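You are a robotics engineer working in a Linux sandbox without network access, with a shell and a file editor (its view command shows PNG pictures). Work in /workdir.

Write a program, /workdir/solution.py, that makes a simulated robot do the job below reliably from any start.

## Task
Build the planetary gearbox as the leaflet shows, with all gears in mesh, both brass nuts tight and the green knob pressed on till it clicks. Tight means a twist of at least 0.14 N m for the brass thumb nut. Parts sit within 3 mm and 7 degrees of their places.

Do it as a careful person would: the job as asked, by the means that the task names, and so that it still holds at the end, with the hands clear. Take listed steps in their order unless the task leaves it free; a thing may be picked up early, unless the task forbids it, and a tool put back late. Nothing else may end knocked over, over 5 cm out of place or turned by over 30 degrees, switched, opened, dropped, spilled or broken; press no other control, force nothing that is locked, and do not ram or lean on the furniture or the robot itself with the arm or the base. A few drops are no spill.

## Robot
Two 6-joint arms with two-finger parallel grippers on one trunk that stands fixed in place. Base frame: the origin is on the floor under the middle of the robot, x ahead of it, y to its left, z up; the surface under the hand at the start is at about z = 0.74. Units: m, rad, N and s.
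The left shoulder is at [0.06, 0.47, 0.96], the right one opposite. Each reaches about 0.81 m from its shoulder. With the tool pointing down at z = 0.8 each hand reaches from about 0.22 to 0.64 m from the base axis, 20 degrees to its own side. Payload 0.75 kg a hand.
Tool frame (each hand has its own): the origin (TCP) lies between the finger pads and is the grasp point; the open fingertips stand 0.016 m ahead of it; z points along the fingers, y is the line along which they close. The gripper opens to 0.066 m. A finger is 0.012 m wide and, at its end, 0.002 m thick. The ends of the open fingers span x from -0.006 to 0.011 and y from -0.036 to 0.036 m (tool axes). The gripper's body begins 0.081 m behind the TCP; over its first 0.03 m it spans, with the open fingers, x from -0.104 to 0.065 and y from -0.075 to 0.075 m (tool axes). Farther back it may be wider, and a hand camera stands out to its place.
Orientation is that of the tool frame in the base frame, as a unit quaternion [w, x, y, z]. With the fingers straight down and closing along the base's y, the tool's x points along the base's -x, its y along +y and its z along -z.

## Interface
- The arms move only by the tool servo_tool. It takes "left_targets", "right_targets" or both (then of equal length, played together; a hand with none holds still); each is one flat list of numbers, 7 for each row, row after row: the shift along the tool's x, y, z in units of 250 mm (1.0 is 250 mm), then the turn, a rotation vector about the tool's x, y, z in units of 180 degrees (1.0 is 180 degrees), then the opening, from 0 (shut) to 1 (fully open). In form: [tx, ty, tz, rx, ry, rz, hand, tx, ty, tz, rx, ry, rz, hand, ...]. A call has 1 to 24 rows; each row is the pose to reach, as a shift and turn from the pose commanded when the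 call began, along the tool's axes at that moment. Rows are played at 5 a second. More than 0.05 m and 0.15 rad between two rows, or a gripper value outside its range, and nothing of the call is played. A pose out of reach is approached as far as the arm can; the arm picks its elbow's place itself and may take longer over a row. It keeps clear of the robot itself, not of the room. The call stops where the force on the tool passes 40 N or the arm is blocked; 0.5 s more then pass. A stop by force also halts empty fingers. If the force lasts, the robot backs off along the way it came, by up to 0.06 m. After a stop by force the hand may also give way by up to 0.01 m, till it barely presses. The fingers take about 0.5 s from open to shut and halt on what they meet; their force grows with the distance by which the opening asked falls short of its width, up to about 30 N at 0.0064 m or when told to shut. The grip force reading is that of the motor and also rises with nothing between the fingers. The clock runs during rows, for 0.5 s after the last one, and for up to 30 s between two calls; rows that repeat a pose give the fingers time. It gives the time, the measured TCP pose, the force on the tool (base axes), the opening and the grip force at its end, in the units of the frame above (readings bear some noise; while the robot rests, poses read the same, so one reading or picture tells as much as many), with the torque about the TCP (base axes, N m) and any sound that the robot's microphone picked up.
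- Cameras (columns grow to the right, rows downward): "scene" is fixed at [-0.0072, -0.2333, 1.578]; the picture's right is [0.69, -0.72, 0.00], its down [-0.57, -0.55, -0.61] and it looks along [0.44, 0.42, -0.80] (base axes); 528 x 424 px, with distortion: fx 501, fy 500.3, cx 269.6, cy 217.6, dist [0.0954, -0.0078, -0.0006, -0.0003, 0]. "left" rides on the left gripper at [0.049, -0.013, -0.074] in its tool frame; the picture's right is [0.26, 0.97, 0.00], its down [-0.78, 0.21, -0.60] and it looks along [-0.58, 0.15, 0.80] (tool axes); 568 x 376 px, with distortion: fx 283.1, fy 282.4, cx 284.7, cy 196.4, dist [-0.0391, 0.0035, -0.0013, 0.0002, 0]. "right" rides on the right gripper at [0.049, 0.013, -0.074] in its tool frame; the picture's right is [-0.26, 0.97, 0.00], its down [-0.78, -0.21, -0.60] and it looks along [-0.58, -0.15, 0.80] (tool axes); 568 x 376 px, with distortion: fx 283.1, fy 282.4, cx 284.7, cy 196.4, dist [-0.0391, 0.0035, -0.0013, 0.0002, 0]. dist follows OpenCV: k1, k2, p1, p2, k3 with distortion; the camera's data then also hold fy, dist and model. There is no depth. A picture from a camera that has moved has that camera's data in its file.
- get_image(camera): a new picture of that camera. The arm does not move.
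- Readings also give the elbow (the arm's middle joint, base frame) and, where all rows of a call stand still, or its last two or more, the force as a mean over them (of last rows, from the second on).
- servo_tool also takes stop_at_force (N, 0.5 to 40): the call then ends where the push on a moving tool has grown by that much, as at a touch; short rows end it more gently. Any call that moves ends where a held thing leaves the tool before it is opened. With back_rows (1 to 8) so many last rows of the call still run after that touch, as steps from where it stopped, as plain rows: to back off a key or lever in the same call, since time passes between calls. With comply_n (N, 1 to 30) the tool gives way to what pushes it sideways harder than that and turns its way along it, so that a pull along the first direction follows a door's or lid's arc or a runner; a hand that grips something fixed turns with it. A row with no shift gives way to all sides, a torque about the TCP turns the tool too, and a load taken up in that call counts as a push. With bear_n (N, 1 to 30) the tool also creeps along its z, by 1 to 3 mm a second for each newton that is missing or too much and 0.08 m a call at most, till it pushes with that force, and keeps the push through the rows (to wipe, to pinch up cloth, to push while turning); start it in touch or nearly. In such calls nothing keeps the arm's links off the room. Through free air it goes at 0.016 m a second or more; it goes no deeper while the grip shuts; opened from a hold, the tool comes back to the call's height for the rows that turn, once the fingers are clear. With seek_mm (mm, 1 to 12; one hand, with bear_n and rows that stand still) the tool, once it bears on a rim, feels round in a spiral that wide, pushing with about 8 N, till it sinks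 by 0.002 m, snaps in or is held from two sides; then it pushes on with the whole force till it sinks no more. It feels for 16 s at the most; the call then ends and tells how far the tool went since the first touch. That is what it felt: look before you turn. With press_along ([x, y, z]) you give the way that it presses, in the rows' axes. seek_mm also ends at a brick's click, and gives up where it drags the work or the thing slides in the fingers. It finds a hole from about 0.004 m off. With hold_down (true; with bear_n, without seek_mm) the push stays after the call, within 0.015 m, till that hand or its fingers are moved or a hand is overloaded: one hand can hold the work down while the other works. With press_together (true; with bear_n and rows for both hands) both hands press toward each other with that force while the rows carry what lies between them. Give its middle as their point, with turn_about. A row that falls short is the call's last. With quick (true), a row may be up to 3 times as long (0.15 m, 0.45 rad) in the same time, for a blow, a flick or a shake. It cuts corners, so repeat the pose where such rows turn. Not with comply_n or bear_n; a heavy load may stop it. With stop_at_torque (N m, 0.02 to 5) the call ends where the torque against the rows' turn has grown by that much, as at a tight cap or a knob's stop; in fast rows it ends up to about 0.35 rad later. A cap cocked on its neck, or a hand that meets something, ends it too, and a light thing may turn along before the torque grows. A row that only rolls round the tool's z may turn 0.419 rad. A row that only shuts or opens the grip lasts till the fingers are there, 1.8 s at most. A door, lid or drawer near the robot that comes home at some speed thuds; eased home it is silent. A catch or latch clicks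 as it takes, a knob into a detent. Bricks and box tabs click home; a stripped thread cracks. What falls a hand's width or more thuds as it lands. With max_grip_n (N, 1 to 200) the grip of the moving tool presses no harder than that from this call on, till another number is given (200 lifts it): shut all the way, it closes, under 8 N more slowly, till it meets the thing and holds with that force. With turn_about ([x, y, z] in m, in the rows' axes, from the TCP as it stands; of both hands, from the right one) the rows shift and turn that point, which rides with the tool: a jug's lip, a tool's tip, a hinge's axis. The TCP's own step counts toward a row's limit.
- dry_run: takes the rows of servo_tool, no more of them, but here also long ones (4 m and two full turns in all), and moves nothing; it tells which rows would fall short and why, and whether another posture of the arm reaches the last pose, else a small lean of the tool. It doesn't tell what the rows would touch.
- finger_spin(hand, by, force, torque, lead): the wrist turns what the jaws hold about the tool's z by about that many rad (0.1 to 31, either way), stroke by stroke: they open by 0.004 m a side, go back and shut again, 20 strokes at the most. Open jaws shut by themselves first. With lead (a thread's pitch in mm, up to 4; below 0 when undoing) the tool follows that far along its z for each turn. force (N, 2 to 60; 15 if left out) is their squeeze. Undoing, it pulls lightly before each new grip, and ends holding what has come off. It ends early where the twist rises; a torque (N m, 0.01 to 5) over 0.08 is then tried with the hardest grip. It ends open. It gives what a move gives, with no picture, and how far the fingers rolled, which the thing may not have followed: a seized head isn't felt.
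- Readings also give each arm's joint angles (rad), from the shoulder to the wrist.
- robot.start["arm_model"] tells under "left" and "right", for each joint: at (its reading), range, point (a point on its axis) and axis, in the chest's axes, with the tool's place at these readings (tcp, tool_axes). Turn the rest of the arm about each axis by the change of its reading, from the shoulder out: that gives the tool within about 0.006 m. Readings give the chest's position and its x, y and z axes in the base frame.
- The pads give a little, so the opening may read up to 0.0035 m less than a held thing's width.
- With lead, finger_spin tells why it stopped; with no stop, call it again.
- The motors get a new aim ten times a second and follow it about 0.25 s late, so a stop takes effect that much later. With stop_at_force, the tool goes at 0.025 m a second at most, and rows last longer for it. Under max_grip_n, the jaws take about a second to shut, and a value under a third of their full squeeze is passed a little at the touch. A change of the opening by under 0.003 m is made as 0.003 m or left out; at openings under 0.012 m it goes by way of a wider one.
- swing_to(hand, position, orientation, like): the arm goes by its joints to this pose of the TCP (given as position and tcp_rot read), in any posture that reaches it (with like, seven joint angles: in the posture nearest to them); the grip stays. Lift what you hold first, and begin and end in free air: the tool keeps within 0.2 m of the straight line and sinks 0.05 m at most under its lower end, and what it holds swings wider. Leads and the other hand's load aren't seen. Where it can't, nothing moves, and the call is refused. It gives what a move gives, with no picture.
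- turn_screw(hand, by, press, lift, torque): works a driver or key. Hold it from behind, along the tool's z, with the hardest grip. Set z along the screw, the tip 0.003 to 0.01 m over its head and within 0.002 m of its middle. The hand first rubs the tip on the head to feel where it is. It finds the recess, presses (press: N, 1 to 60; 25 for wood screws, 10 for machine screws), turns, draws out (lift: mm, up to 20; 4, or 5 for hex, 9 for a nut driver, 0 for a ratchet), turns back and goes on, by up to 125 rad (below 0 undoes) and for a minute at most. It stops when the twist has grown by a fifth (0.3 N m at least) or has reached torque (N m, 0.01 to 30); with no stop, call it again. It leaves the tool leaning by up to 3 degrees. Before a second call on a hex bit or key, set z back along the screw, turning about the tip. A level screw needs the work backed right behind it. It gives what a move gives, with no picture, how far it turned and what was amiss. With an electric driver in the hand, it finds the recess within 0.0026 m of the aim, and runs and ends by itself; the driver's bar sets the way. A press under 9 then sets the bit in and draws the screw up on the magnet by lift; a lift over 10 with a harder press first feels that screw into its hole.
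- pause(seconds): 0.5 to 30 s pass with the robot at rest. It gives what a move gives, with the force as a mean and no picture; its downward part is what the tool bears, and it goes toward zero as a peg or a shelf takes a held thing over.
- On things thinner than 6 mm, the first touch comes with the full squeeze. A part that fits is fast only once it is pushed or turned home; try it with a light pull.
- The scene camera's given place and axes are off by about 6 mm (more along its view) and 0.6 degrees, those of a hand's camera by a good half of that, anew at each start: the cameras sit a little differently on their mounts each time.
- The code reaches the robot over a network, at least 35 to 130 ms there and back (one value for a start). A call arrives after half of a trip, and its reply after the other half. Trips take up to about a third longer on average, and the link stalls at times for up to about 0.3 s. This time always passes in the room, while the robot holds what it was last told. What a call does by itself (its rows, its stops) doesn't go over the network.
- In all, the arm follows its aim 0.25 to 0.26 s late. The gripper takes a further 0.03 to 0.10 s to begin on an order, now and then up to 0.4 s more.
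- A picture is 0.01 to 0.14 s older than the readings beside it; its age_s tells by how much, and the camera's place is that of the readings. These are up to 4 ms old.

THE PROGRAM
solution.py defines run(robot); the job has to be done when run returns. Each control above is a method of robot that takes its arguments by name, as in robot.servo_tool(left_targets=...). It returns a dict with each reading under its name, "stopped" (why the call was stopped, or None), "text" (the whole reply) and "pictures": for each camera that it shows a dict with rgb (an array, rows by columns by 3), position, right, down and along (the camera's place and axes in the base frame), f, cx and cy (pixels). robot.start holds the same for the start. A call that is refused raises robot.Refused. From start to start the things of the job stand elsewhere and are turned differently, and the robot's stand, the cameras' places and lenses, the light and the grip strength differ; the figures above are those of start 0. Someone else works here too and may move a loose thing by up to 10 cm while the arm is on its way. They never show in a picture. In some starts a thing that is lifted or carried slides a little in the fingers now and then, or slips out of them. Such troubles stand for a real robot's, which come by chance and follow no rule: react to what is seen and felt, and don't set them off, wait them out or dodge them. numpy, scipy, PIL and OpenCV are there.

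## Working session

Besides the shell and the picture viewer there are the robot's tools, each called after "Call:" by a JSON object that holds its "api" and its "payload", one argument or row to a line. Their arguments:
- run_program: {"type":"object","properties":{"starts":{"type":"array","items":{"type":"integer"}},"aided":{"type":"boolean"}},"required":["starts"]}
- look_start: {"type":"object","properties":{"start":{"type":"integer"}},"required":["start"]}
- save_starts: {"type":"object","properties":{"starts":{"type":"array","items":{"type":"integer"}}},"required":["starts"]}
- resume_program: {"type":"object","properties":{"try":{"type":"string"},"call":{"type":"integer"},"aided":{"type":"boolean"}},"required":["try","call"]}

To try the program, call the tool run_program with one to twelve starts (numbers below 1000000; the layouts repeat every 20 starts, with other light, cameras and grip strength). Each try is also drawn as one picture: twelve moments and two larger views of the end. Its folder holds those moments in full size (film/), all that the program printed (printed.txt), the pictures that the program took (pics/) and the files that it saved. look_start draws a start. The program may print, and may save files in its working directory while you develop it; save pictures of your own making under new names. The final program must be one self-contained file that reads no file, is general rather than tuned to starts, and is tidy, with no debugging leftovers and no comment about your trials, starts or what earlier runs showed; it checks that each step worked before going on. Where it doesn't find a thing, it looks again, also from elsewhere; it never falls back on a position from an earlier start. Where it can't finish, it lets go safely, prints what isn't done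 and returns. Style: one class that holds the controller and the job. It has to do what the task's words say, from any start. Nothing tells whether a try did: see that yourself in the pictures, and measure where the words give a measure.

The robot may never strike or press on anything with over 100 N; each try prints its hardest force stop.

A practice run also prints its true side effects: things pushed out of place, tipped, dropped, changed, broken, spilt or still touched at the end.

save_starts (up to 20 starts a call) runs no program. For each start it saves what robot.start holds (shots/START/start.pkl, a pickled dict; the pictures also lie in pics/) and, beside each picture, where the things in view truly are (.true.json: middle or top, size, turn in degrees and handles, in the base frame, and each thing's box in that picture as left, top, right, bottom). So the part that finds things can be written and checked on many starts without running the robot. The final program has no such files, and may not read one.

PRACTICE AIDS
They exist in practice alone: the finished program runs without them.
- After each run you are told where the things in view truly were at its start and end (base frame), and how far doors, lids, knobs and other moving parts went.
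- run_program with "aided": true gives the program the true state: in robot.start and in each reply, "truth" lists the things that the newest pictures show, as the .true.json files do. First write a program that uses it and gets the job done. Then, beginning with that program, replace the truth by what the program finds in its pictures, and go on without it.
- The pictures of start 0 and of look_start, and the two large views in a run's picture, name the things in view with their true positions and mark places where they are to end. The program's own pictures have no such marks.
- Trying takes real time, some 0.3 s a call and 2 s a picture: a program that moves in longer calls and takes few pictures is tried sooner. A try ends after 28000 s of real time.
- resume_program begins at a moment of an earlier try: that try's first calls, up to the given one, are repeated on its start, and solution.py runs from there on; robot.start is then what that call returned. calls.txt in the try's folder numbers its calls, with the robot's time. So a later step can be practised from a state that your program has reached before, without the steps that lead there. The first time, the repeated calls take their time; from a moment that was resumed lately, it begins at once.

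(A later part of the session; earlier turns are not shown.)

```bash
cd /workdir; cat src/h_look.py src/i_find.py src/i_plan.py src/e_land.py
```

```text
    # ------------------------------------------------------------ looking

    def picture(self, arm):
        view = make_view(self.listen(self.robot.get_image(camera=arm.name))["pictures"][arm.name])
        view.arm, view.opening, view.gain = arm, arm.opening, arm.gain
        view.pose = self.hand(arm) @ arm.mount
        view.fingers = finger_planes(arm.mount, arm.opening)
        #~ VIEWS.append(view)
        return view

    def scene(self):
        return [self.board] + self.known()

    def in_sight(self, view, body, farthest=420):
        if self.faint(body) and unit(view.pose[:3, 3] - body.pose[:3, 3])[2] < 0.75:
            return False
        points = carry(inv(view.pose) @ body.pose, body.shape.sparse)
        return ((points[:, 2] > 20) & (points[:, 2] < farthest) & inside(view, project(view, points))).mean() > 0.1

    def match(self, view):
        """Fits the camera and the known parts to a picture; notes how well each part agrees."""
        arm = view.arm
        bodies = [part for part in self.known() if self.in_sight(view, part)]
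        scene, scores = self.scene(), {}
        for _ in range(2):
            slopes = np.vstack([adjoint(arm.mount) @ self.hand_slopes(arm)] + [self.part_slopes(b) for b in bodies])
            spread = slopes @ self.spread @ slopes.T
            free, view.pose = [view] + bodies, self.hand(arm) @ arm.mount
            before = [thing.pose for thing in free]
            blur = max([np.sqrt(np.trace(spread[:3, :3])) / 150 + np.sqrt(np.trace(spread[3:6, 3:6]))]
                       + [np.sqrt(np.trace(spread[k:k + 3, k:k + 3])) / np.linalg.norm(b.pose[:3, 3] - view.pose[:3, 3])
                          for k, b in zip(range(6, 999, 6), bodies)]) * view.focal[0]
            reaches = (12, 6, 3) if blur > 4 else (6, 3)
            noise = block_diag(np.zeros((6, 6)), *(sighting_doubt(view, body) for body in bodies))
            pull, info, sets = fit([view], [self.board] + bodies, scene, free, spread + noise, reaches)
            scores.update({id(e.body): (agreement(e), len(e.uv)) for e in sets})
            for thing, where in zip(free, before):
                thing.pose = where
            good = [b for b in bodies if scores.get(id(b), (1, 0))[0] > 0.17]
            if len(good) == len(bodies):
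                break
            bodies = good
        self.absorb(slopes, pull, np.linalg.solve(np.eye(len(pull)) + info @ noise, info))
        view.pose, view.sets, view.scores = self.hand(arm) @ arm.mount, sets, scores
        return view

    def look(self, arm):
        return self.match(self.picture(arm))

    def balance(self, view):
        """Takes the camera's colour cast from the bare board."""
        uv = np.stack(np.meshgrid(*(np.arange(10, n, 16) for n in view.size)), -1).reshape(-1, 2)
        _, _, paint, light = cast(view, rays(view, uv), self.scene())
        bare = (paint == list(PAINTS).index("wood")) & (light > 0.9)
        if bare.sum() > 30:
            view.gain = np.median(view.image[uv[bare, 1], uv[bare, 0]], 0) / PAINTS["wood"]

    def find_board(self):
        """Finds the board roughly in the fixed camera's picture, which sets the work frame."""
        view = make_view(self.robot.get_image(camera="scene")["pictures"]["scene"])
        in_base, middle = view.pose, shift(500, 50, 752)
        view.pose, scene = inv(middle) @ in_base, self.scene()
        sets = [expected_edges(view, body, scene, 200) for body in scene]
        offsets = np.stack(np.meshgrid(np.arange(-180, 181, 3), np.arange(-210, 211, 3), [0]), -1).reshape(-1, 3)
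        view.pose = shift(*-offsets[sweep(sets, offsets, 1.2).argmax()]) @ view.pose
        self.balance(view)
        spread = np.diag([8, 8, 8, 0.015, 0.015, 0.015]) ** 2
        sets = fit([view], scene, scene, [view], spread, (5, 3))[2]
        found = in_base @ inv(view.pose)
        middle = shift(*found[:2, 3], 752) @ turn(z=heading(found))
        for arm in self.arms:
            arm.shoulder = inv(middle) @ shift(*arm.origin)
        #~ say("board", middle[:3, 3], heading(found), found[2, 3], [round(agreement(e), 2) for e in sets]); view.sets = sets; VIEWS.append(view)
        return view

    def viewpoint(self, arm, point, distance, shun=()):
        """The handiest pose from which a hand's camera sees a point, and its cost.

        It keeps away from the directions to shun.
        """
        turns = (about(2, np.arange(0, 360, 10) * DEG)[:, None] @ DOWN
                 @ about(1, np.arange(-40, 41, 8) * DEG)).reshape(-1, 4, 4)
        spot = np.array([49 - 0.45 * distance, 0, 0.89 * distance - 90])
        hands = shift(*point) @ turns @ shift(*-spot)
        q = self.joints(arm, hands)
        sight = unit(point - (hands @ arm.mount)[:, :3, 3])
        cost = strain(q) + 3 * (1 + sight[:, 2]) + 0.12 * np.abs(q - arm.q).max(1)
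        for direction in shun:
            cost += 1.5 * np.exp(-((sight - direction) ** 2).sum(1) / 0.12)
        k = np.flatnonzero(np.isfinite(cost))
        cost[k] += np.clip(12 - clearance(hands[k], np.vstack(hand_skin(WIDE)), fenced(self.terrain(), 10)), 0, 99)
        return hands[cost.argmin()], cost.min()

    def calibrate(self, arm):
        """Finds the camera's place in the hand from the fingers, and the arm's from the board."""
        given = make_view(self.robot.start["pictures"][arm.name]).pose
        start = self.robot.start
        w, x, y, z = start[arm.name + "_tcp_rot"]
        tool = pose(Rotation.from_quat([x, y, z, w]).as_matrix(), 1000 * np.array(start[arm.name + "_position"]))
        arm.mount, arm.gain = inv(tool @ TIP) @ given, np.ones(3)
        self.travel(arm, self.viewpoint(arm, (0, 40 * arm.side, 0), 270)[0], 22)
        views = []
        for opening in (22, 36, 50, WIDE):
            self.set_opening(arm, opening)
            views.append(self.picture(arm))
        arm.mount = fit_mount(views, arm.mount)
        view = views[-1]
        view.fingers = finger_planes(arm.mount, view.opening)
        guess, scene, trials = self.hand(arm) @ arm.mount, self.scene(), []
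        view.pose = guess
        self.balance(view)
        for roll in (-5, -2, 2, 5):
            view.pose = guess @ turn(z=roll * DEG)
            slide = best_slide([expected_edges(view, body, scene, 200) for body in scene], 60, 3)
            view.pose = view.pose @ turn(slide[1] / view.focal[1], -slide[0] / view.focal[0])
            for reaches, most in (((12, 6), 6), ((4,), 4)):
                sets = fit([view], scene, scene, [view], np.diag([most] * 3 + [most / 150] * 3) ** 2, reaches, 200)[2]
            trials.append((sum(agreement(e) * len(e.uv) for e in sets), view.pose))
        view.pose = max(trials, key=lambda trial: trial[0])[1]
        self.balance(view)
        arm.gain = view.gain
        for _ in range(2):
            self.learn(adjoint(arm.mount) @ self.hand_slopes(arm), gap(self.hand(arm) @ arm.mount, view.pose),
                       np.repeat([3, 0.015], 3))
        #~ say("calib", arm.name, [round(t[0]) for t in trials], gap(guess, view.pose) * [1, 1, 1, 57, 57, 57], arm.mount[:3, 3], arm.gain)
        return self.match(view)

    def survey(self, arm, distance=235):
        """Pictures of an arm's own half of the table, from above."""
        views = []
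        for x, y in ((-130, 30), (-130, 180), (-130, 330), (10, 340), (10, 190), (-50, 260), (-50, 110)):
            self.travel(arm, self.viewpoint(arm, (x, y * arm.side, 0), distance)[0], WIDE)
            views.append(self.look(arm))
        return views


    # ------------------------------------------------------------ finding

    def rest(self, part):
        """If a part lies about level on the board or the table, takes it to lie just so."""
        shape, where = self.shapes[part.kind], part.pose
        lying = part.kind == "axle" and abs(where[2, 2]) < 0.4
        axis = unit(where[:3, 2] * [1, 1, 0]) if lying else np.sign(where[2, 2]) * UP
        middle = carry(where, shape.middle)
        level = shift(*middle) @ turn(*np.cross(where[:3, 2], axis)) @ shift(*-middle) @ where
        afloat = hold_on(shape, level, narrowed(np.minimum(self.ground, 0), 2))
        if where[:3, 2] @ axis > np.cos(9 * DEG) and abs(afloat) < 3:
            self.pin(part, lifted(level, -afloat), (0.2, 99, 99, 9, 0.01, 9) if lying else (99, 99, 0.1, 0.002, 0.002, 9))

    def settle_on(self, part, score, where):
        self.put(part, where, (1.5, 1.5, 1.5, 0.08, 0.08, 0.08))
        self.rest(part)
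        part.score = score

    def views_of(self, points, distance):
        """Pictures of these points, each from another side."""
        views, shun = [], []
        arm = min(self.arms, key=lambda arm: self.viewpoint(arm, points[0], distance)[1] + 0.3 * arm.parked)
        for point in points:
            where, cost = self.viewpoint(arm, point, distance, shun)
            if cost < 20:
                self.travel(arm, where, WIDE)
                views.append(self.look(arm))
                shun.append(unit(point - views[-1].pose[:3, 3]))
        return views

    def candidates(self, part, views, count, near=None):
        """Fits of a part at the likeliest places that these pictures show, the best first."""
        for view in views:
            if view.bare is None:
                read_floor(view, self.board)
        others = [other for other in self.known() if other is not part]
        found = clues(part.kind, views, others, self.ground)
        if near is not None:
            found = [clue for clue in found if 6 < np.hypot(*(clue[1:3] - near[:2])) < 45]
            found = [(1, *near[:2], cue) for cue in range(len(CUES[part.kind][1]))] + found
        fits = [best_pose(part.kind, self.shapes, clue, views, [self.board] + others, self.terrain(without=part))
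                for clue in found[:count]]
        return sorted((found for found in fits if not self.phantom(part, found[1])), key=lambda found: -found[0])

    def phantom(self, part, where):
        """Tells if the fingers have twice shut on nothing where a part seems to lie."""
        middle = carry(where, part.shape.middle)
        return sum(kind == part.kind and np.linalg.norm(spot - middle) < 10 for kind, spot in self.phantoms) > 1

    def inspect(self, part):
        """Takes a close look at where a part is thought to be, and fits it anew; tells if it is there."""
        spot = carry(part.pose, part.shape.middle)
        self.loosen(part, (1, 1, 1, 0.05, 0.05, 0.05))
        views = self.views_of([spot] * 2, 135 + part.shape.hi[1])
        others = [other for other in self.scene() if other is not part]
        guesses = [part.pose]
        if part is self.next_part() and np.hypot(*(self.home(part)[:2, 3] - spot[:2])) < 15:
            guesses.append(self.home(part))
        fits = [trial(part.kind, self.shapes, where, views, others, (1, 1, 1, 0.03, 0.03, 0.03), (4, 2.5))
                for where in guesses]
        fits[1:] = [(1.08 * score, where) for score, where in fits[1:]]  # of like fits, the seat is the likelier
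        fits += self.candidates(part, views, 2 + (part.kind == "axle"), spot)
        score, where = max(fits, key=lambda found: found[0])
        #~ old = part.pose; part.pose = where; say("  inspect", part.kind, np.array([f[0] for f in fits]), err(self, part)); part.pose = old
        if score < PLAUSIBLE or self.phantom(part, where):
            self.forget(part)
            return False
        self.settle_on(part, score, where)
        return True

    def wider_views(self, part, thorough):
        """Ever wider sets of pictures in which to look for a part."""
        if thorough and part.last is not None:
            around = [np.r_[np.minimum(part.last[:2] + offset, (90, 999)), 0] for offset in spun(box(-45, 45, -45, 45), 0.8)]
            yield self.views_of(around, 250)
        yield self.overview
        for distance in (235, 190) * thorough:
            self.overview = [view for arm in self.arms for view in self.survey(arm, distance)]
            yield self.overview

    def locate(self, part, thorough=True):
        """Makes sure of where a part lies, and searches for it if it is not there; tells if it was found."""
        if part.pose is not None and self.inspect(part):
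            return True
        last = part.last
        for views in self.wider_views(part, thorough):
            for score, where in self.candidates(part, views, 8 if part.kind == "axle" else 4)[:3]:
                if score > 0.5 * PLAUSIBLE:
                    self.settle_on(part, score, where)
                    if self.inspect(part):
                        return True
        part.last = last
        return False

    def find(self, part):
        if not self.locate(part):
            raise RuntimeError(f"the {part.kind} is nowhere to be seen")

    def take_stock(self):
        """Calibrates both arms, surveys the table and finds all the parts."""
        for arm in self.arms:
            self.swing(arm, self.parking(arm))
            arm.parked = True
        self.find_board()
        self.overview = [view for arm in self.arms[::-1] for view in [self.calibrate(arm)] + self.survey(arm)]
        for kind in CUES:
            parts = [part for part in self.parts if part.kind == kind]
            fits = self.candidates(parts[0], self.overview, len(parts) + (6 if kind == "axle" else 1))
            for part, (score, where) in zip(parts, fits):
                if score > 0.5 * PLAUSIBLE:
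                    self.settle_on(part, score, where)
                    #~ say("found", kind, score, err(self, part))
        for part in self.parts:
            if part.score < 1.1 * PLAUSIBLE:
                self.locate(part, thorough=False)

    # ------------------------------------------------------------ planning

    def obstacles(self, part):
        height = self.terrain(without=part)
        return [fenced(height, radius) for radius in (1, 4, 9)]

    def hand_costs(self, arm, hands, opening, maps):
        """What speaks against these hand poses: strained joints, tight room, a low camera, earlier setbacks."""
        costs = np.full(len(hands), np.inf)
        k = np.flatnonzero(hands[:, 2, 2] < -STEEPEST)
        costs[k] = (strain(self.joints(arm, hands[k])) + 0.5 * strain(self.joints(arm, lifted(hands[k], 25)))
                    + 1.2 * (1 + hands[k, 2, 2]) + 3 * hands[k, 2, 1] ** 2
                    + 0.8 * (1 + hands[k, 2, :3] @ arm.mount[:3, 2]) + 15 * leaning(hands[k], 55 * DEG))
        for hand in self.setbacks:
            costs[k] += 1.2 * np.exp(-(((hands[k] - hand) / [0.45, 0.45, 0.45, 15]) ** 2).sum((1, 2)))
        tips, rest = hand_skin(opening)
        for points, height, least, enough in ((tips, maps[0], 0, 2.5), (rest, maps[1], 3, 14),
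                                              (tips, maps[1], -np.inf, 0), (rest, maps[2], -np.inf, 3)):
            k = np.flatnonzero(np.isfinite(costs))
            room = clearance(hands[k], points, height)
            lack = np.clip((enough - room) / (enough - least if least > -np.inf else 4), 0, 1)
            costs[k] += np.where(room < least, np.inf, lack ** 2)
        return costs

    def grip_costs(self, arm, poses, same, grips, play, maps, final=False):
        """For each pose of a part and each grip, the least cost and the number of its likeness.

        The final pose calls for fine steering, which a hand does badly when it is strained or leans far.
        """
        costs = np.full((len(poses), len(same), len(grips.hands)), np.inf)
        frames = poses[:, None] @ same
        rise = frames[:, :, 2, :3] @ grips.hands[:, :3, 1:3].transpose(2, 1, 0)[:, None]
        level = np.abs(rise[0]) < np.abs(rise[0]).min(1, keepdims=True) + (0.6 if len(poses) == 1 else 0.05)
        for width in np.unique(grips.widths):
            i, j, k = np.nonzero((rise[1] < -STEEPEST) & level & (grips.widths == width))
            hands = frames[i, j] @ grips.hands[k]
            cost = self.hand_costs(arm, hands, min(WIDE, width + play), maps)
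            costs[i, j, k] = 1.5 * cost + 14 * leaning(hands, 44 * DEG) if final else cost
        return costs.min(1) + grips.costs, costs.argmin(1)

    def free_places(self, part, turns):
        """The poses in which a part, turned in these ways, would touch clear spots of the board near both arms."""
        shape, margin = self.shapes[part.kind], 14 if part.kind in ("axle", "sun") else 6
        height = widened(self.terrain(without=part), margin)
        spots = np.array([shift(x, y) for x in range(-114, 91, 6) for y in range(-270, 271, 6)])
        reach = np.max([np.linalg.norm(spots[:, :3, 3] - arm.shoulder[:3, 3], axis=1) for arm in self.arms], 0)
        spots, places = spots[reach.argsort()], []
        for turned in turns @ shift(*-shape.middle):
            cloud = carry(turned, shape.cloud)
            free = spots[(clearance(spots, thinned(cloud * [1, 1, 0], 4), height) > -0.5)
                         & (spots[:, 0, 3] + max(cloud[:, 0].min(), -30) - margin > -130)]
            for _ in range(20):
                if len(free):
                    places.append(lifted(free[0] @ turned, -cloud[:, 2].min()))
                    free = free[np.hypot(*(free[:, :2, 3] - free[0, :2, 3]).T) > 42]
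        return np.reshape(places, (-1, 4, 4))

    def plan(self, part, goals, regrip=True, direct=True):
        """The first leg of the cheapest way to take a part to one of the goals, maybe by new grips.

        It tells the arm, the hand's pose in the part, the width, and where to take the part.
        """
        shape, maps, grips = self.shapes[part.kind], self.obstacles(part), self.grips[part.kind]
        same, here = likenesses(part.kind, shape), likenesses(part.kind, shape, part.pose)
        if part.arm:
            mine = Record(hands=inv(part.grip)[None], widths=np.array([part.width]), costs=np.zeros(1))
            starts = [(part.arm, mine, np.zeros(1), np.eye(4)[None])]
        else:
            picks = [self.grip_costs(arm, part.pose[None], here, grips, PICK_PLAY, maps) for arm in self.arms]
            starts = [(arm, grips, costs[0], here[which[0]]) for arm, (costs, which) in zip(self.arms, picks)]

        def best_leg(poses, onward, final):
            legs = []
            for arm, held, costs, frames in starts:
                usable = np.flatnonzero(np.isfinite(costs))
                if len(usable) and len(poses):
                    some = Record(**{name: value[usable] for name, value in vars(held).items()})
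                    ends, which = self.grip_costs(arm, poses, same, some, PLACE_PLAY, maps, final)
                    total = costs[usable] + ends + onward[:, None]
                    i, k = np.unravel_index(total.argmin(), total.shape)
                    legs.append(Record(cost=total[i, k], arm=arm, hand=frames[usable[k]] @ some.hands[k], final=final,
                                       width=some.widths[k], goal=i, place=poses[i], likeness=same[which[i, k]]))
            return min(legs, key=lambda leg: leg.cost, default=Record(cost=np.inf))

        leg = best_leg(goals, np.zeros(len(goals)), True) if direct else Record(cost=np.inf)
        if regrip and leg.cost > REGRIP + 1:
            places = self.free_places(part, resting_turns(part.kind))
            ends = np.array([self.grip_costs(arm, goals, same, grips, PLACE_PLAY, maps, True)[0].min(0)
                             for arm in self.arms])
            stops = np.array([self.grip_costs(arm, places, same, grips, PICK_PLAY, maps)[0] for arm in self.arms])
            for _ in range(3 * bool(len(places))):
                onward = (stops + ends[:, None]).min((0, 2)) + REGRIP
                ends = np.minimum(ends, (stops + onward[:, None]).min(1))
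            if len(places):
                onward += REGRIP * (not direct) * (places[:, 2, 2] < 0.5)
                leg = min(leg, best_leg(lifted(places, 1), onward, False), key=lambda leg: leg.cost)
        return leg if np.isfinite(leg.cost) else None
# ---------------------------------------------------------------- the terrain

GROUND_X, GROUND_Y = np.arange(-340, 341), np.arange(-700, 701)
LEAFLET = 148


def ground_cell(points):
    column = np.clip((points[..., 0] - GROUND_X[0] + 0.5).astype(np.int32), 0, len(GROUND_X) - 1)
    row = np.clip((points[..., 1] - GROUND_Y[0] + 0.5).astype(np.int32), 0, len(GROUND_Y) - 1)
    return row * len(GROUND_X) + column


def bare_ground(board):
    """The heights of the table and the board."""
    return np.maximum(board.top.take(board.cell_of(*np.meshgrid(GROUND_X, GROUND_Y))), TABLE).astype(np.float32)


def widened(height, radius):
    return cv2.dilate(height, cv2.getStructuringElement(cv2.MORPH_ELLIPSE, (2 * radius + 1,) * 2))


def narrowed(height, radius):
    return -widened(-height, radius)


def fenced(height, radius):
    """A terrain with a margin round everything, and with the leaflet that leans behind the board."""
    return widened(np.maximum(height, np.clip(1.75 * (GROUND_X - LEAFLET), TABLE, 265).astype(np.float32)), radius)


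def clearance(poses, points, height):
    """For each pose, how far the lowest of these points stays above the terrain."""
    if poses.ndim == 3 and len(poses) > 300:
        return np.concatenate([clearance(poses[k:k + 300], points, height) for k in range(0, len(poses), 300)])
    poses = poses.astype(np.float32)
    placed = points.astype(np.float32) @ poses[..., :3, :3].swapaxes(-1, -2) + poses[..., None, :3, 3]
    return (placed[..., 2] - height.take(ground_cell(placed))).min(-1)
```

```bash
cd /workdir; cat src/e_search.py src/d_see.py; cat dev/e_all.py
```

```text
# ---------------------------------------------------------------- searching

NEAR_EDGE = -212
PLAN = np.stack(np.meshgrid(np.arange(NEAR_EDGE, LEAFLET, 1.5), np.arange(-500, 501, 1.5)), -1)
# For each kind: the paint that gives it away, and the rings (height, inner and outer radius) it fills.
CUES = {"cover": ("odd", [(9, 47, 54)]), "ring": ("odd", [(12, 46, 54)]), "carrier": ("teal", [(12, 0, 24)]),
        "sun": ("yellow", [(16, 0, 17)]), "planet": ("orange", [(12, 0, 16)]), "knob": ("green", [(12, 0, 15)]),
        "nut": ("brass", [(10, 0, 10)]), "bearing": ("odd", [(8, 5, 12)]), "axle": ("gleam", [(24, 0, 4.5), (7, 0, 6)])}
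# The turn about its own axis after which a kind looks the same; 0 for a round one.
PERIODS = {"bearing": 0, "carrier": 120 * DEG, "axle": 0, "planet": 30 * DEG, "ring": np.pi, "sun": 30 * DEG,
           "cover": np.pi, "nut": 0, "knob": 0}
PLAUSIBLE = 0.33  # the least score at which a close look takes a part to be there
TWO_FACED = ("bearing", "axle", "planet", "ring")


def grown(mask, radius):
    return widened(mask.astype(np.uint8), radius) > 0


def read_floor(view, board):
    """Notes, at half size, where a picture shows the bare floor's place and how odd it looks there."""
    colours = view.image[::2, ::2] / view.gain
    uv = 2 * np.stack(np.meshgrid(*map(np.arange, colours.shape[1::-1])), -1)
    directions = rays(view, uv.reshape(-1, 2))
    depth, owner, paint, light = (a.reshape(uv.shape[:2]) for a in cast(view, directions, [board]))
    x = view.pose[0, 3] + depth * directions[:, 0].reshape(depth.shape)
    ratio, bare = np.log(colours + 8), np.zeros(depth.shape, bool)
    for name in ("table", "wood"):
        region = ~grown((paint != list(PAINTS).index(name)) | (light < 0.9) | (x < NEAR_EDGE) | (x > LEAFLET), 1)
        if region.sum() > 200:
            ratio[region] -= np.median(ratio[region], 0)
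            bare |= region
    view.hues, view.open = hue(colours), ~grown(owner == -2, 2) & (x < LEAFLET + 8)
    view.brackets = grown(paint == list(PAINTS).index("orange"), 2)
    view.bare = bare & view.open & ~grown(np.linalg.norm(view.hues, axis=2) > 0.14, 3)
    ratio[~view.bare] = 0
    ratio -= (cv2.medianBlur(np.clip(128 + 200 * ratio, 0, 255).astype(np.uint8), 41) - 128.0) / 200
    tint = np.linalg.norm(ratio - ratio.mean(2, keepdims=True), axis=2)
    bright = ratio.mean(2)
    view.odd = {"odd": np.clip((np.abs(bright) + 2 * tint - 0.07) / 0.22, 0, 1),
                "gleam": np.clip((np.maximum(bright, -0.15 * bright) + 2 * tint - 0.07) / 0.22, 0, 1)}


def likeness(view, paint, others):
    """How much each pixel looks like an unknown part of this paint, and which pixels can tell."""
    taken = np.zeros(view.bare.shape, bool)
    for body in others:
        if paint in view.odd or np.linalg.norm(hue(COLOURS[body.shape.paints.max()]) - hue(np.array(PAINTS[paint]))) < 0.1:
            points = carry(inv(view.pose) @ body.pose, body.shape.cloud)
            uv = project(view, points)
            u, v = (uv[inside(view, uv, 1) & (points[:, 2] > 15)] / 2 + 0.5).astype(int).T
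            taken[v, u] = True
    free = ~grown(taken, 2)
    if paint in view.odd:
        return view.odd[paint] * free, view.bare
    wanted = hue(np.array(PAINTS[paint], float))
    along = view.hues @ unit(wanted)
    across = np.linalg.norm(view.hues - along[..., None] * unit(wanted), axis=2)
    like = np.clip(along / np.linalg.norm(wanted) / 0.3 - 1.3, 0, 1) * np.clip(4 - 10 * across / np.maximum(along, 0.01), 0, 1)
    return like * free * ~view.brackets, view.open


def clues(kind, views, others, ground):
    """The likeliest places for a part of this kind: (strength, x, y, number of the cue)."""
    paint, rings = CUES[kind]
    likes = [np.dstack([like * valid, valid]).astype(np.float32)
             for like, valid in (likeness(view, paint, others) for view in views)]
    floor = np.minimum(widened(ground, 0 if kind == "axle" else 6).take(ground_cell(PLAN)), 0)
    found = []
    for number, (height, inner, outer) in enumerate(rings):
        points, total = np.dstack([PLAN, floor + height]), 0
        for view, like in zip(views, likes):
            local = carry(inv(view.pose), points).astype(np.float32)
            uv = project(view, local)
            weight = inside(view, uv) * (local[..., 2] > 15) * np.minimum(250 / np.linalg.norm(local, axis=2), 1.3) ** 4
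            total = total + sample(like, uv / 2) * weight[..., None]
        line = 1.5 * np.arange(-int(outer / 1.5) - 7, int(outer / 1.5) + 8)
        r = np.hypot(*np.meshgrid(line, line))
        means = []
        for mask in ((r >= inner) & (r <= outer), (r > outer + 3) & (r < outer + 9)):
            sums = cv2.filter2D(total, -1, mask / mask.sum())
            means.append(sums[..., 0] / (sums[..., 1] + 0.15))
        cue = (means[0] - (0.2 if paint in PAINTS else 0.7) * means[1]).astype(np.float32)
        peaks = (cue >= widened(cue, int(min(outer, 20) / 1.5) + 3)) & (cue > 0.08)
        found += [(cue[i, j], *PLAN[i, j], number) for i, j in zip(*np.nonzero(peaks))]
    return sorted(found, reverse=True)


def attitudes(kind, cue):
    """The turns in which a part may lie, in two groups, the usual ones first."""
    period = PERIODS[kind]
    spins = np.arange(0, period - 0.01, (7.5 if kind == "ring" else 15) * DEG) if period else [0]

    def tipped(tilts, count, spins):
        return [turn(z=a) @ turn(y=t * DEG) @ turn(z=s - a) for t in tilts for s in spins
                for a in np.arange(count if t % 180 else 1) * 2 * np.pi / count]

    if kind == "axle":
        return ([np.eye(4)], []) if cue == 0 else ([turn(z=a) @ turn(y=-90 * DEG) for a in np.arange(0, 180, 22.5) * DEG], [])
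    if kind in ("ring", "cover"):
        return tipped([0], 1, spins), tipped([180] * (kind == "cover"), 1, spins) + tipped([18], 4, spins[::2])
    if kind == "carrier":
        return tipped([0], 1, spins), tipped([25], 6, spins[::2]) + tipped([180], 1, spins)
    odd = {"sun": [30, 65, 90, 117], "nut": [28, 55, 90, 140], "knob": [28, 55, 90, 150]}.get(kind, [28, 55, 90])
    return tipped([0] if kind in TWO_FACED + ("sun",) else [0, 180], 1, spins), tipped(odd, 8, spins[:1])


def hold_on(shape, where, height):
    """How far a shape at this pose floats above the terrain."""
    return float(clearance(where, shape.cloud, height))


def judge(sets):
    """How well the pictures bear a fit out: the share of its edges that they show, less for few edges."""
    counts = np.array([len(e.uv) for e in sets])
    return float(np.dot([agreement(e) for e in sets], counts) / (counts.sum() + 15))


def shape_at(shapes, kind, where):
    return shapes["streak" if kind == "axle" and abs(where[2, 2]) < 0.4 else kind]


def trial(kind, shapes, where, views, scene, sigma, reaches):
    """Fits a part to the pictures, beginning at a pose; returns its score and pose."""
    body = Record(kind=kind, shape=shape_at(shapes, kind, where), pose=where)
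    sets = fit(views, [body], scene + [body], [body], np.diag(sigma) ** 2, reaches, 110)[2]
    return judge(sets), body.pose


def find_ears(kind, shapes, where, views, scene):
    """Turns a ring or a cover by whole teeth or spokes till its ears lie where the pictures show them."""
    def shown(where):
        body, total = Record(shape=shapes[kind], pose=where), 0.0
        for view in views:
            edges = expected_edges(view, body, scene + [body], 400)
            if len(edges.uv) >= 6:
                edges = find_edges(edges, 3)
                near = (edges.weight * np.exp(-0.3 * edges.found ** 2)).max(1)
                total += (near - 0.15)[np.abs(edges.points[:, 1]) > 55].sum()
        return total

    return max(where @ about(2, np.arange(0, 180, 10 if kind == "ring" else 90) * DEG), key=shown)


def best_pose(kind, shapes, clue, views, scene, height):
    """Tries a part's attitudes at a clue; returns the best fit's score and pose."""
    _, x, y, cue = clue
    shape, over, under, sunk = shapes[kind], widened(height, 2), narrowed(height, 2), narrowed(height, 5)
    spot = np.array([x, y, height.take(ground_cell(np.array([x, y]))) + 8])
    probes = spot + np.c_[disc(min(shape.hi[0], 45)), np.zeros(len(disc(min(shape.hi[0], 45))))]
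    shown = [(inside(v, pixels_of(v, probes)) & np.isinf(finger_depth(v, unit(probes - v.pose[:3, 3])))).mean()
             * min(1.0, 230 / np.linalg.norm(spot - v.pose[:3, 3])) ** 1.5 for v in views]
    views = [views[k] for k in np.argsort(shown)[::-1][:4] if shown[k] > 0.15]
    scene = [body for body in scene if body.kind == "board" or np.linalg.norm(body.pose[:2, 3] - spot[:2]) < 140]
    trials = []

    def attempt(where, views, reaches, turning):
        sigma = [4, 4, 3, turning, turning, 0.25 if PERIODS[kind] else 0]
        if kind == "axle":
            sigma = [4, 4, 0.5, 0.02, 0.02, 0] if cue == 0 else [0.5, 4, 4, 0.3, 0.02, 0]
        score, where = trial(kind, shapes, where, views, scene, sigma, reaches)
        afloat = max(0.0, hold_on(shape, where, over) - 1.5, -hold_on(shape, where, under) - 1.5)
        return score / (1 + (afloat / 5) ** 2) * (1 + 0.04 * where[2, 2]), where

    for group in attitudes(kind, cue):
        for attitude in group:
            where = shift(x, y) @ attitude @ shift(z=-shape.middle[2] * (0.75 if kind == "sun" else 1))
            high, low = (-hold_on(shape, where, floor) for floor in (height, sunk))
            trials += [attempt(lifted(where, z), views[:2], (8, 4), 0.03 if abs(where[2, 2]) > 0.99 else 0.25)
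                       for z in [high] + [low] * (high - low > 7)]
        trials.sort(key=lambda found: -found[0])
        best = max((attempt(where, views, (4, 2.5), 0.1) for _, where in trials[:3]), key=lambda found: found[0])
        if kind in ("ring", "cover"):
            best = attempt(find_ears(kind, shapes, best[1], views, scene), views, (4, 2.5), 0.1)
        if best[0] > 0.6:
            break
    return best


# ---------------------------------------------------------------- seeing

def make_view(picture):
    image = picture["rgb"].astype(np.float32)
    rotation = np.array([picture["right"], picture["down"], picture["along"]], float).T
    return Record(image=cv2.GaussianBlur(image, (0, 0), 0.6), gain=np.ones(3), fingers=[], bare=None,
                  size=np.array(image.shape[1::-1]), dist=np.array(picture["dist"], float),
                  focal=np.array([picture["f"], picture["fy"]]),
                  centre=np.array([picture["cx"], picture["cy"]]),
                  pose=pose(Rotation.from_matrix(rotation).as_matrix(),
                            1000 * np.array(picture["position"])))


def distort(view, flat):
    k1, k2, p1, p2 = view.dist[:4]
    x, y = flat[..., 0], flat[..., 1]
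    r2 = np.minimum(x * x + y * y, 3.0)
    scale = 1 + k1 * r2 + k2 * r2 * r2
    return np.stack([x * scale + 2 * p1 * x * y + p2 * (r2 + 2 * x * x),
                     y * scale + p1 * (r2 + 2 * y * y) + 2 * p2 * x * y], -1)


def project(view, points):
    """Pixels of points in the camera's frame."""
    return distort(view, points[..., :2] / np.maximum(points[..., 2:], 1.0)) * view.focal + view.centre


def pixels_of(view, points):
    """Pixels of points in the work frame."""
    return project(view, carry(inv(view.pose), points))


def rays(view, pixels):
    """Directions in the work frame through these pixels."""
    seen = (np.asarray(pixels, float) - view.centre) / view.focal
    flat = seen.copy()
    for _ in range(4):
        flat += seen - distort(view, flat)
    return unit(np.concatenate([flat, np.ones_like(flat[..., :1])], -1)) @ view.pose[:3, :3].T


def inside(view, pixels, margin=3):
    return ((pixels > margin) & (pixels < view.size - 1 - margin)).all(-1)


def sample(image, pixels):
    pixels = pixels.astype(np.float32)
    return cv2.remap(image, pixels[..., 0], pixels[..., 1], cv2.INTER_LINEAR,
                     borderMode=cv2.BORDER_REPLICATE)


def finger_depth(view, directions):
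    """How far these rays go before they meet a finger."""
    local = directions @ view.pose[:3, :3]
    depth = np.full(len(local), np.inf)
    for planes in view.fingers:
        rate = local @ planes[:, :3].T + 1e-12
        reach = -planes[:, 3] / rate
        enter = np.where(rate < 0, reach, 0).max(1)
        depth = np.where(enter < np.where(rate > 0, reach, depth[:, None]).min(1),
                         np.minimum(enter, depth), depth)
    return depth


def cast(view, directions, scene):
    """What these rays meet: its distance, its place in the scene list, its paint and its light."""
    eye = view.pose[:3, 3]
    depth = np.where(directions[:, 2] < -0.01, (TABLE - eye[2]) / np.minimum(directions[:, 2], -0.01), 5e3)
    owner = np.full(len(depth), -1)
    paint, light = np.zeros(len(depth), int), np.ones(len(depth))
    for index, body in enumerate(scene):
        shape = body.shape
        o, d = carry(inv(body.pose), eye), directions @ body.pose[:3, :3] + 1e-9
        a, b = (shape.lo - 0.1 - o) / d, (shape.hi + 0.1 - o) / d
        near, far = np.maximum(np.minimum(a, b).max(1), 0), np.minimum(np.maximum(a, b).min(1), depth)
        k = np.flatnonzero(far > near)
        if not len(k):
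            continue
        count = min(int((far - near)[k].max() / 0.6) + 3, 110)
        t = (near[k, None] + (far - near)[k, None] * np.linspace(0, 1, count)).astype(np.float32)
        o, d = o.astype(np.float32), d[k].astype(np.float32)
        cell = shape.cell_of(o[0] + d[:, :1] * t, o[1] + d[:, 1:2] * t)
        z = o[2] + d[:, 2:] * t
        low, top = shape.low.take(cell), shape.top.take(cell)
        full = (z >= low) & (z <= top)
        row = np.flatnonzero(full.any(1))
        first = full[row].argmax(1)
        before = z[row, np.maximum(first - 1, 0)]
        rise = body.pose[2, 2]
        wall = 0.9 * np.sqrt(max(0.0, 1 - rise * rise))
        facing = np.where(before > top[row, first], rise, np.where(before < low[row, first], -rise, wall))
        k = k[row]
        depth[k], owner[k] = t[row, first], index
        paint[k], light[k] = shape.paints.take(cell[row, first]), 0.58 + 0.42 * facing
    finger = finger_depth(view, directions)
    hidden = finger < depth
    depth[hidden], owner[hidden], paint[hidden] = finger[hidden], -2, 1
    return depth, owner, paint, light


def hue(colours):
    return colours / (colours.sum(-1, keepdims=True) + 45) - colours.mean(-1, keepdims=True) / (
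        colours.sum(-1, keepdims=True) + 45)


def expected_edges(view, body, scene, most=500):
    """The edges of a body that the view should show, with the colours on their two sides."""
    local = inv(view.pose) @ body.pose
    rows = outline_points(body.shape, inv(local)[:3, 3])
    points = carry(local, rows[:, :3])
    uv = project(view, points)
    keep = (points[:, 2] > 15) & inside(view, uv, 4)
    rows, points, uv = rows[keep], points[keep], uv[keep]
    along = unit(project(view, points + 0.1 * rows[:, 3:6] @ local[:3, :3].T) - uv)
    normal = along[:, ::-1] * [1, -1]
    grid = 2.5
    while True:
        key = (uv // grid) @ [1, 1000] + 1e6 * rows[:, 7]
        k = np.unique(key, return_index=True)[1]
        if len(k) <= 1.8 * most:
            break
        grid *= 1.4
    rows, points, uv, normal = rows[k], points[k], uv[k], normal[k]
    distance = np.linalg.norm(points, axis=1)
    aside = normal * np.maximum(1.2, 0.7 + 0.9 * rows[:, 6] * view.focal[0] / distance)[:, None]
    directions = rays(view, np.r_[uv - aside, uv + aside])
    depth, owner, paint, light = (a.reshape(2, -1) for a in cast(view, directions, scene))
    slack = 1.2 + rows[:, 6] + 5 * distance / view.focal[0]
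    own = owner == next(i for i, other in enumerate(scene) if other is body)
    seen = ((depth > distance - 1.5 * slack).all(0) & (owner != -2).all(0)
            & (own & (depth < distance + 2 * slack)).any(0))
    colours = COLOURS[paint] * light[..., None] * view.gain
    mirror = MIRRORS[paint].any(0)
    seen &= mirror & (paint[0] != paint[1]) | (np.abs(colours[1] - colours[0]).max(1) > 6)
    return Record(view=view, body=body, points=rows[seen, :3], uv=uv[seen], normal=normal[seen],
                  colours=colours[:, seen], mirror=mirror[seen], own=own[:, seen],
                  sheen=(MIRRORS[paint] * np.where(light < 0.8, 0.12, 0.04))[:, seen])


def edge_filter(edges):
    """For each edge, the colour weights that give 1 for the expected step across it."""
    change = edges.colours[1] - edges.colours[0]
    mean = unit(edges.colours.sum(0))
    weights = change - 0.85 * mean * (change * mean).sum(1, keepdims=True)
    return weights / ((weights * change).sum(1, keepdims=True) + 12)


def find_edges(edges, reach):
    """Looks across each expected edge and notes the likeliest steps of colour."""
    steps = np.arange(-reach - 2, reach + 2.01, 0.5)
    line = sample(edges.view.image, edges.uv[:, None] + edges.normal[:, None] * steps[:, None])
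    change = line[:, 4:] - line[:, :-4]
    answer = np.einsum("nsc,nc->ns", change, edge_filter(edges))
    plain = edges.mirror & (np.abs(hue(edges.colours / edges.view.gain)).max((0, 2)) < 0.06)
    answer[plain] = np.linalg.norm(change[plain], axis=2) / 60
    left, mid, right = answer[:, 1:-3], answer[:, 2:-2], answer[:, 3:-1]
    strong = np.linalg.norm(change[:, 2:-2], axis=2)
    weight = np.where((mid >= left) & (mid > right) & (mid > 0),
                      mid * mid / (mid * mid + 0.04) * strong ** 2 / (strong ** 2 + 25), 0)
    for side, colours in enumerate((line[:, :-8], line[:, 8:])):
        wanted = hue(edges.colours[side] / edges.view.gain)[:, None]
        allowed = 0.035 + 0.5 * np.linalg.norm(wanted, axis=2) + edges.sheen[side, :, None]
        off = np.linalg.norm(hue(colours / edges.view.gain) - wanted, axis=2) / allowed
        floor = np.where(edges.own[side], 0.02, 0.3)[:, None]
        weight *= floor + (1 - floor) / (1 + off ** 4)
    best = np.argsort(-weight, 1)[:, :4]
    place = steps[4:-4] + 0.25 * (right - left) / np.maximum(2 * mid - left - right, 1e-6)
    edges.weight = np.take_along_axis(weight, best, 1)
    edges.found = np.clip(np.take_along_axis(place, best, 1), -reach - 1, reach + 1)
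    return edges


def pixel_slopes(view, points, normal):
    """How far the pixels of points in the camera's frame go along the normals, for small steps."""
    slope = normal * view.focal / points[:, 2:]
    slope = np.c_[slope, -(slope * points[:, :2]).sum(1) / points[:, 2]]
    return np.c_[slope, np.cross(points, slope)]


def edge_misfit(edges, sigma):
    """How far each edge lies from what was found, the trust in that, and how poses change it."""
    view = edges.view
    local = inv(view.pose) @ edges.body.pose
    points = carry(local, edges.points)
    off = edges.found - ((project(view, points) - edges.uv) * edges.normal).sum(1, keepdims=True)
    share = edges.weight * np.exp(-0.5 * (off / sigma) ** 2)
    total = share.sum(1)
    trust = total / (total + 0.15) * edges.weight.max(1)
    slopes = pixel_slopes(view, points, edges.normal)
    own = slopes[:, :3] @ local[:3, :3]
    return (share * off).sum(1) / (total + 1e-9), trust, -slopes, np.c_[own, np.cross(edges.points, own)]


def agreement(edges):
    """The share of the expected edges that the picture shows within a pixel."""
    if not len(edges.uv):
        return 0.0
    points = carry(inv(edges.view.pose) @ edges.body.pose, edges.points)
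    off = edges.found - ((project(edges.view, points) - edges.uv) * edges.normal).sum(1, keepdims=True)
    return float((edges.weight * np.exp(-0.5 * off ** 2)).max(1).sum() / (len(off) + 3))


def fit(views, bodies, scene, free, spread, reaches=(7, 3), most=500):
    """Moves the free cameras and bodies, within their spread, onto the edges in the pictures.

    Returns the pull on them (their steps are spread @ pull), its information, and the edges.
    """
    start = [thing.pose for thing in free]
    slot = {id(thing): 6 * i for i, thing in enumerate(free)}
    size = 6 * len(free)
    moved, pull, info, sets = np.zeros(size), np.zeros(size), np.zeros((size, size)), []
    for reach in reaches:
        sets = [expected_edges(view, body, scene, most) for view in views for body in bodies]
        sets = [find_edges(edges, reach) for edges in sets if len(edges.uv) >= 6]
        for sigma in np.geomspace(0.6 * reach, max(0.7, 0.2 * reach), 5):
            info, pull = np.zeros((size, size)), np.zeros(size)
            for edges in sets:
                off, trust, by_camera, by_body = edge_misfit(edges, sigma)
                slopes = np.zeros((len(off), size))
                for thing, columns in ((edges.view, by_camera), (edges.body, by_body)):
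                    if id(thing) in slot:
                        slopes[:, slot[id(thing)]:slot[id(thing)] + 6] = columns
                trust = trust / (0.5 * sigma) ** 2 / (1 + trust.sum() / 40)
                info += slopes.T @ (slopes * trust[:, None])
                pull += slopes.T @ (trust * off)
            pull = np.linalg.solve(np.eye(size) + info @ spread, pull + info @ moved)
            moved = spread @ pull
            for i, thing in enumerate(free):
                thing.pose = start[i] @ step(moved[6 * i:6 * i + 6])
    return pull, info, sets


def sighting_doubt(view, body):
    """The spread of the errors in a body's pose that one picture cannot be rid of, most of all in range."""
    way = body.shape.middle - carry(inv(body.pose), view.pose[:3, 3])
    radius = np.linalg.norm(body.shape.hi - body.shape.lo) / 3
    pixel = np.linalg.norm(way) / view.focal[0]
    errors = np.c_[adjoint(shift(*-body.shape.middle)) * pixel * np.repeat([0.3, 1 / radius], 3),
                   np.r_[way * pixel / radius, 0, 0, 0]]
    return errors @ errors.T


def edge_answers(sets, softness, moved):
    """How well a picture's slopes follow the expected edges, for each way of moving these.

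    moved(points, pixels) gives the moved edges' pixels, one row for each edge.
    """
    view = sets[0].view
    points = np.vstack([carry(e.body.pose, e.points) for e in sets])
    uv, normal = (np.vstack([getattr(e, name) for e in sets]) for name in ("uv", "normal"))
    weights = np.vstack([edge_filter(e) for e in sets])
    soft = cv2.GaussianBlur(view.image, (0, 0), softness)
    slopes = [cv2.Sobel(soft, -1, *d) / 2.5 for d in ((1, 0), (0, 1))]
    chosen, total = np.linspace(0, len(uv) - 1, min(len(uv), 260)).astype(int), 0
    for k in np.array_split(chosen, 8):
        where = moved(points[k], uv[k])
        answer = sum(np.einsum("nsc,nc->ns", sample(slopes[a], where), weights[k] * normal[k, a, None])
                     for a in (0, 1))
        total = total + (np.clip(answer, -0.2, 0.5) * inside(view, where)).sum(0)
    return total / len(chosen)


def best_slide(sets, reach, stride):
    """The slide of the picture, in pixels, that lays the most expected edges on real ones."""
    line = np.arange(-reach, reach + 0.01, stride)
    slides = np.stack(np.meshgrid(line, line), -1).reshape(-1, 2)
    return slides[edge_answers(sets, 0.7 * stride, lambda _, uv: uv[:, None] + slides).argmax()]


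def sweep(sets, offsets, softness):
    """How well the bodies' edges lie on real ones when the bodies are shifted by these offsets."""
    return edge_answers(sets, softness, lambda points, _: pixels_of(sets[0].view, points[:, None] + offsets))


def experiment(b): b.build()
```

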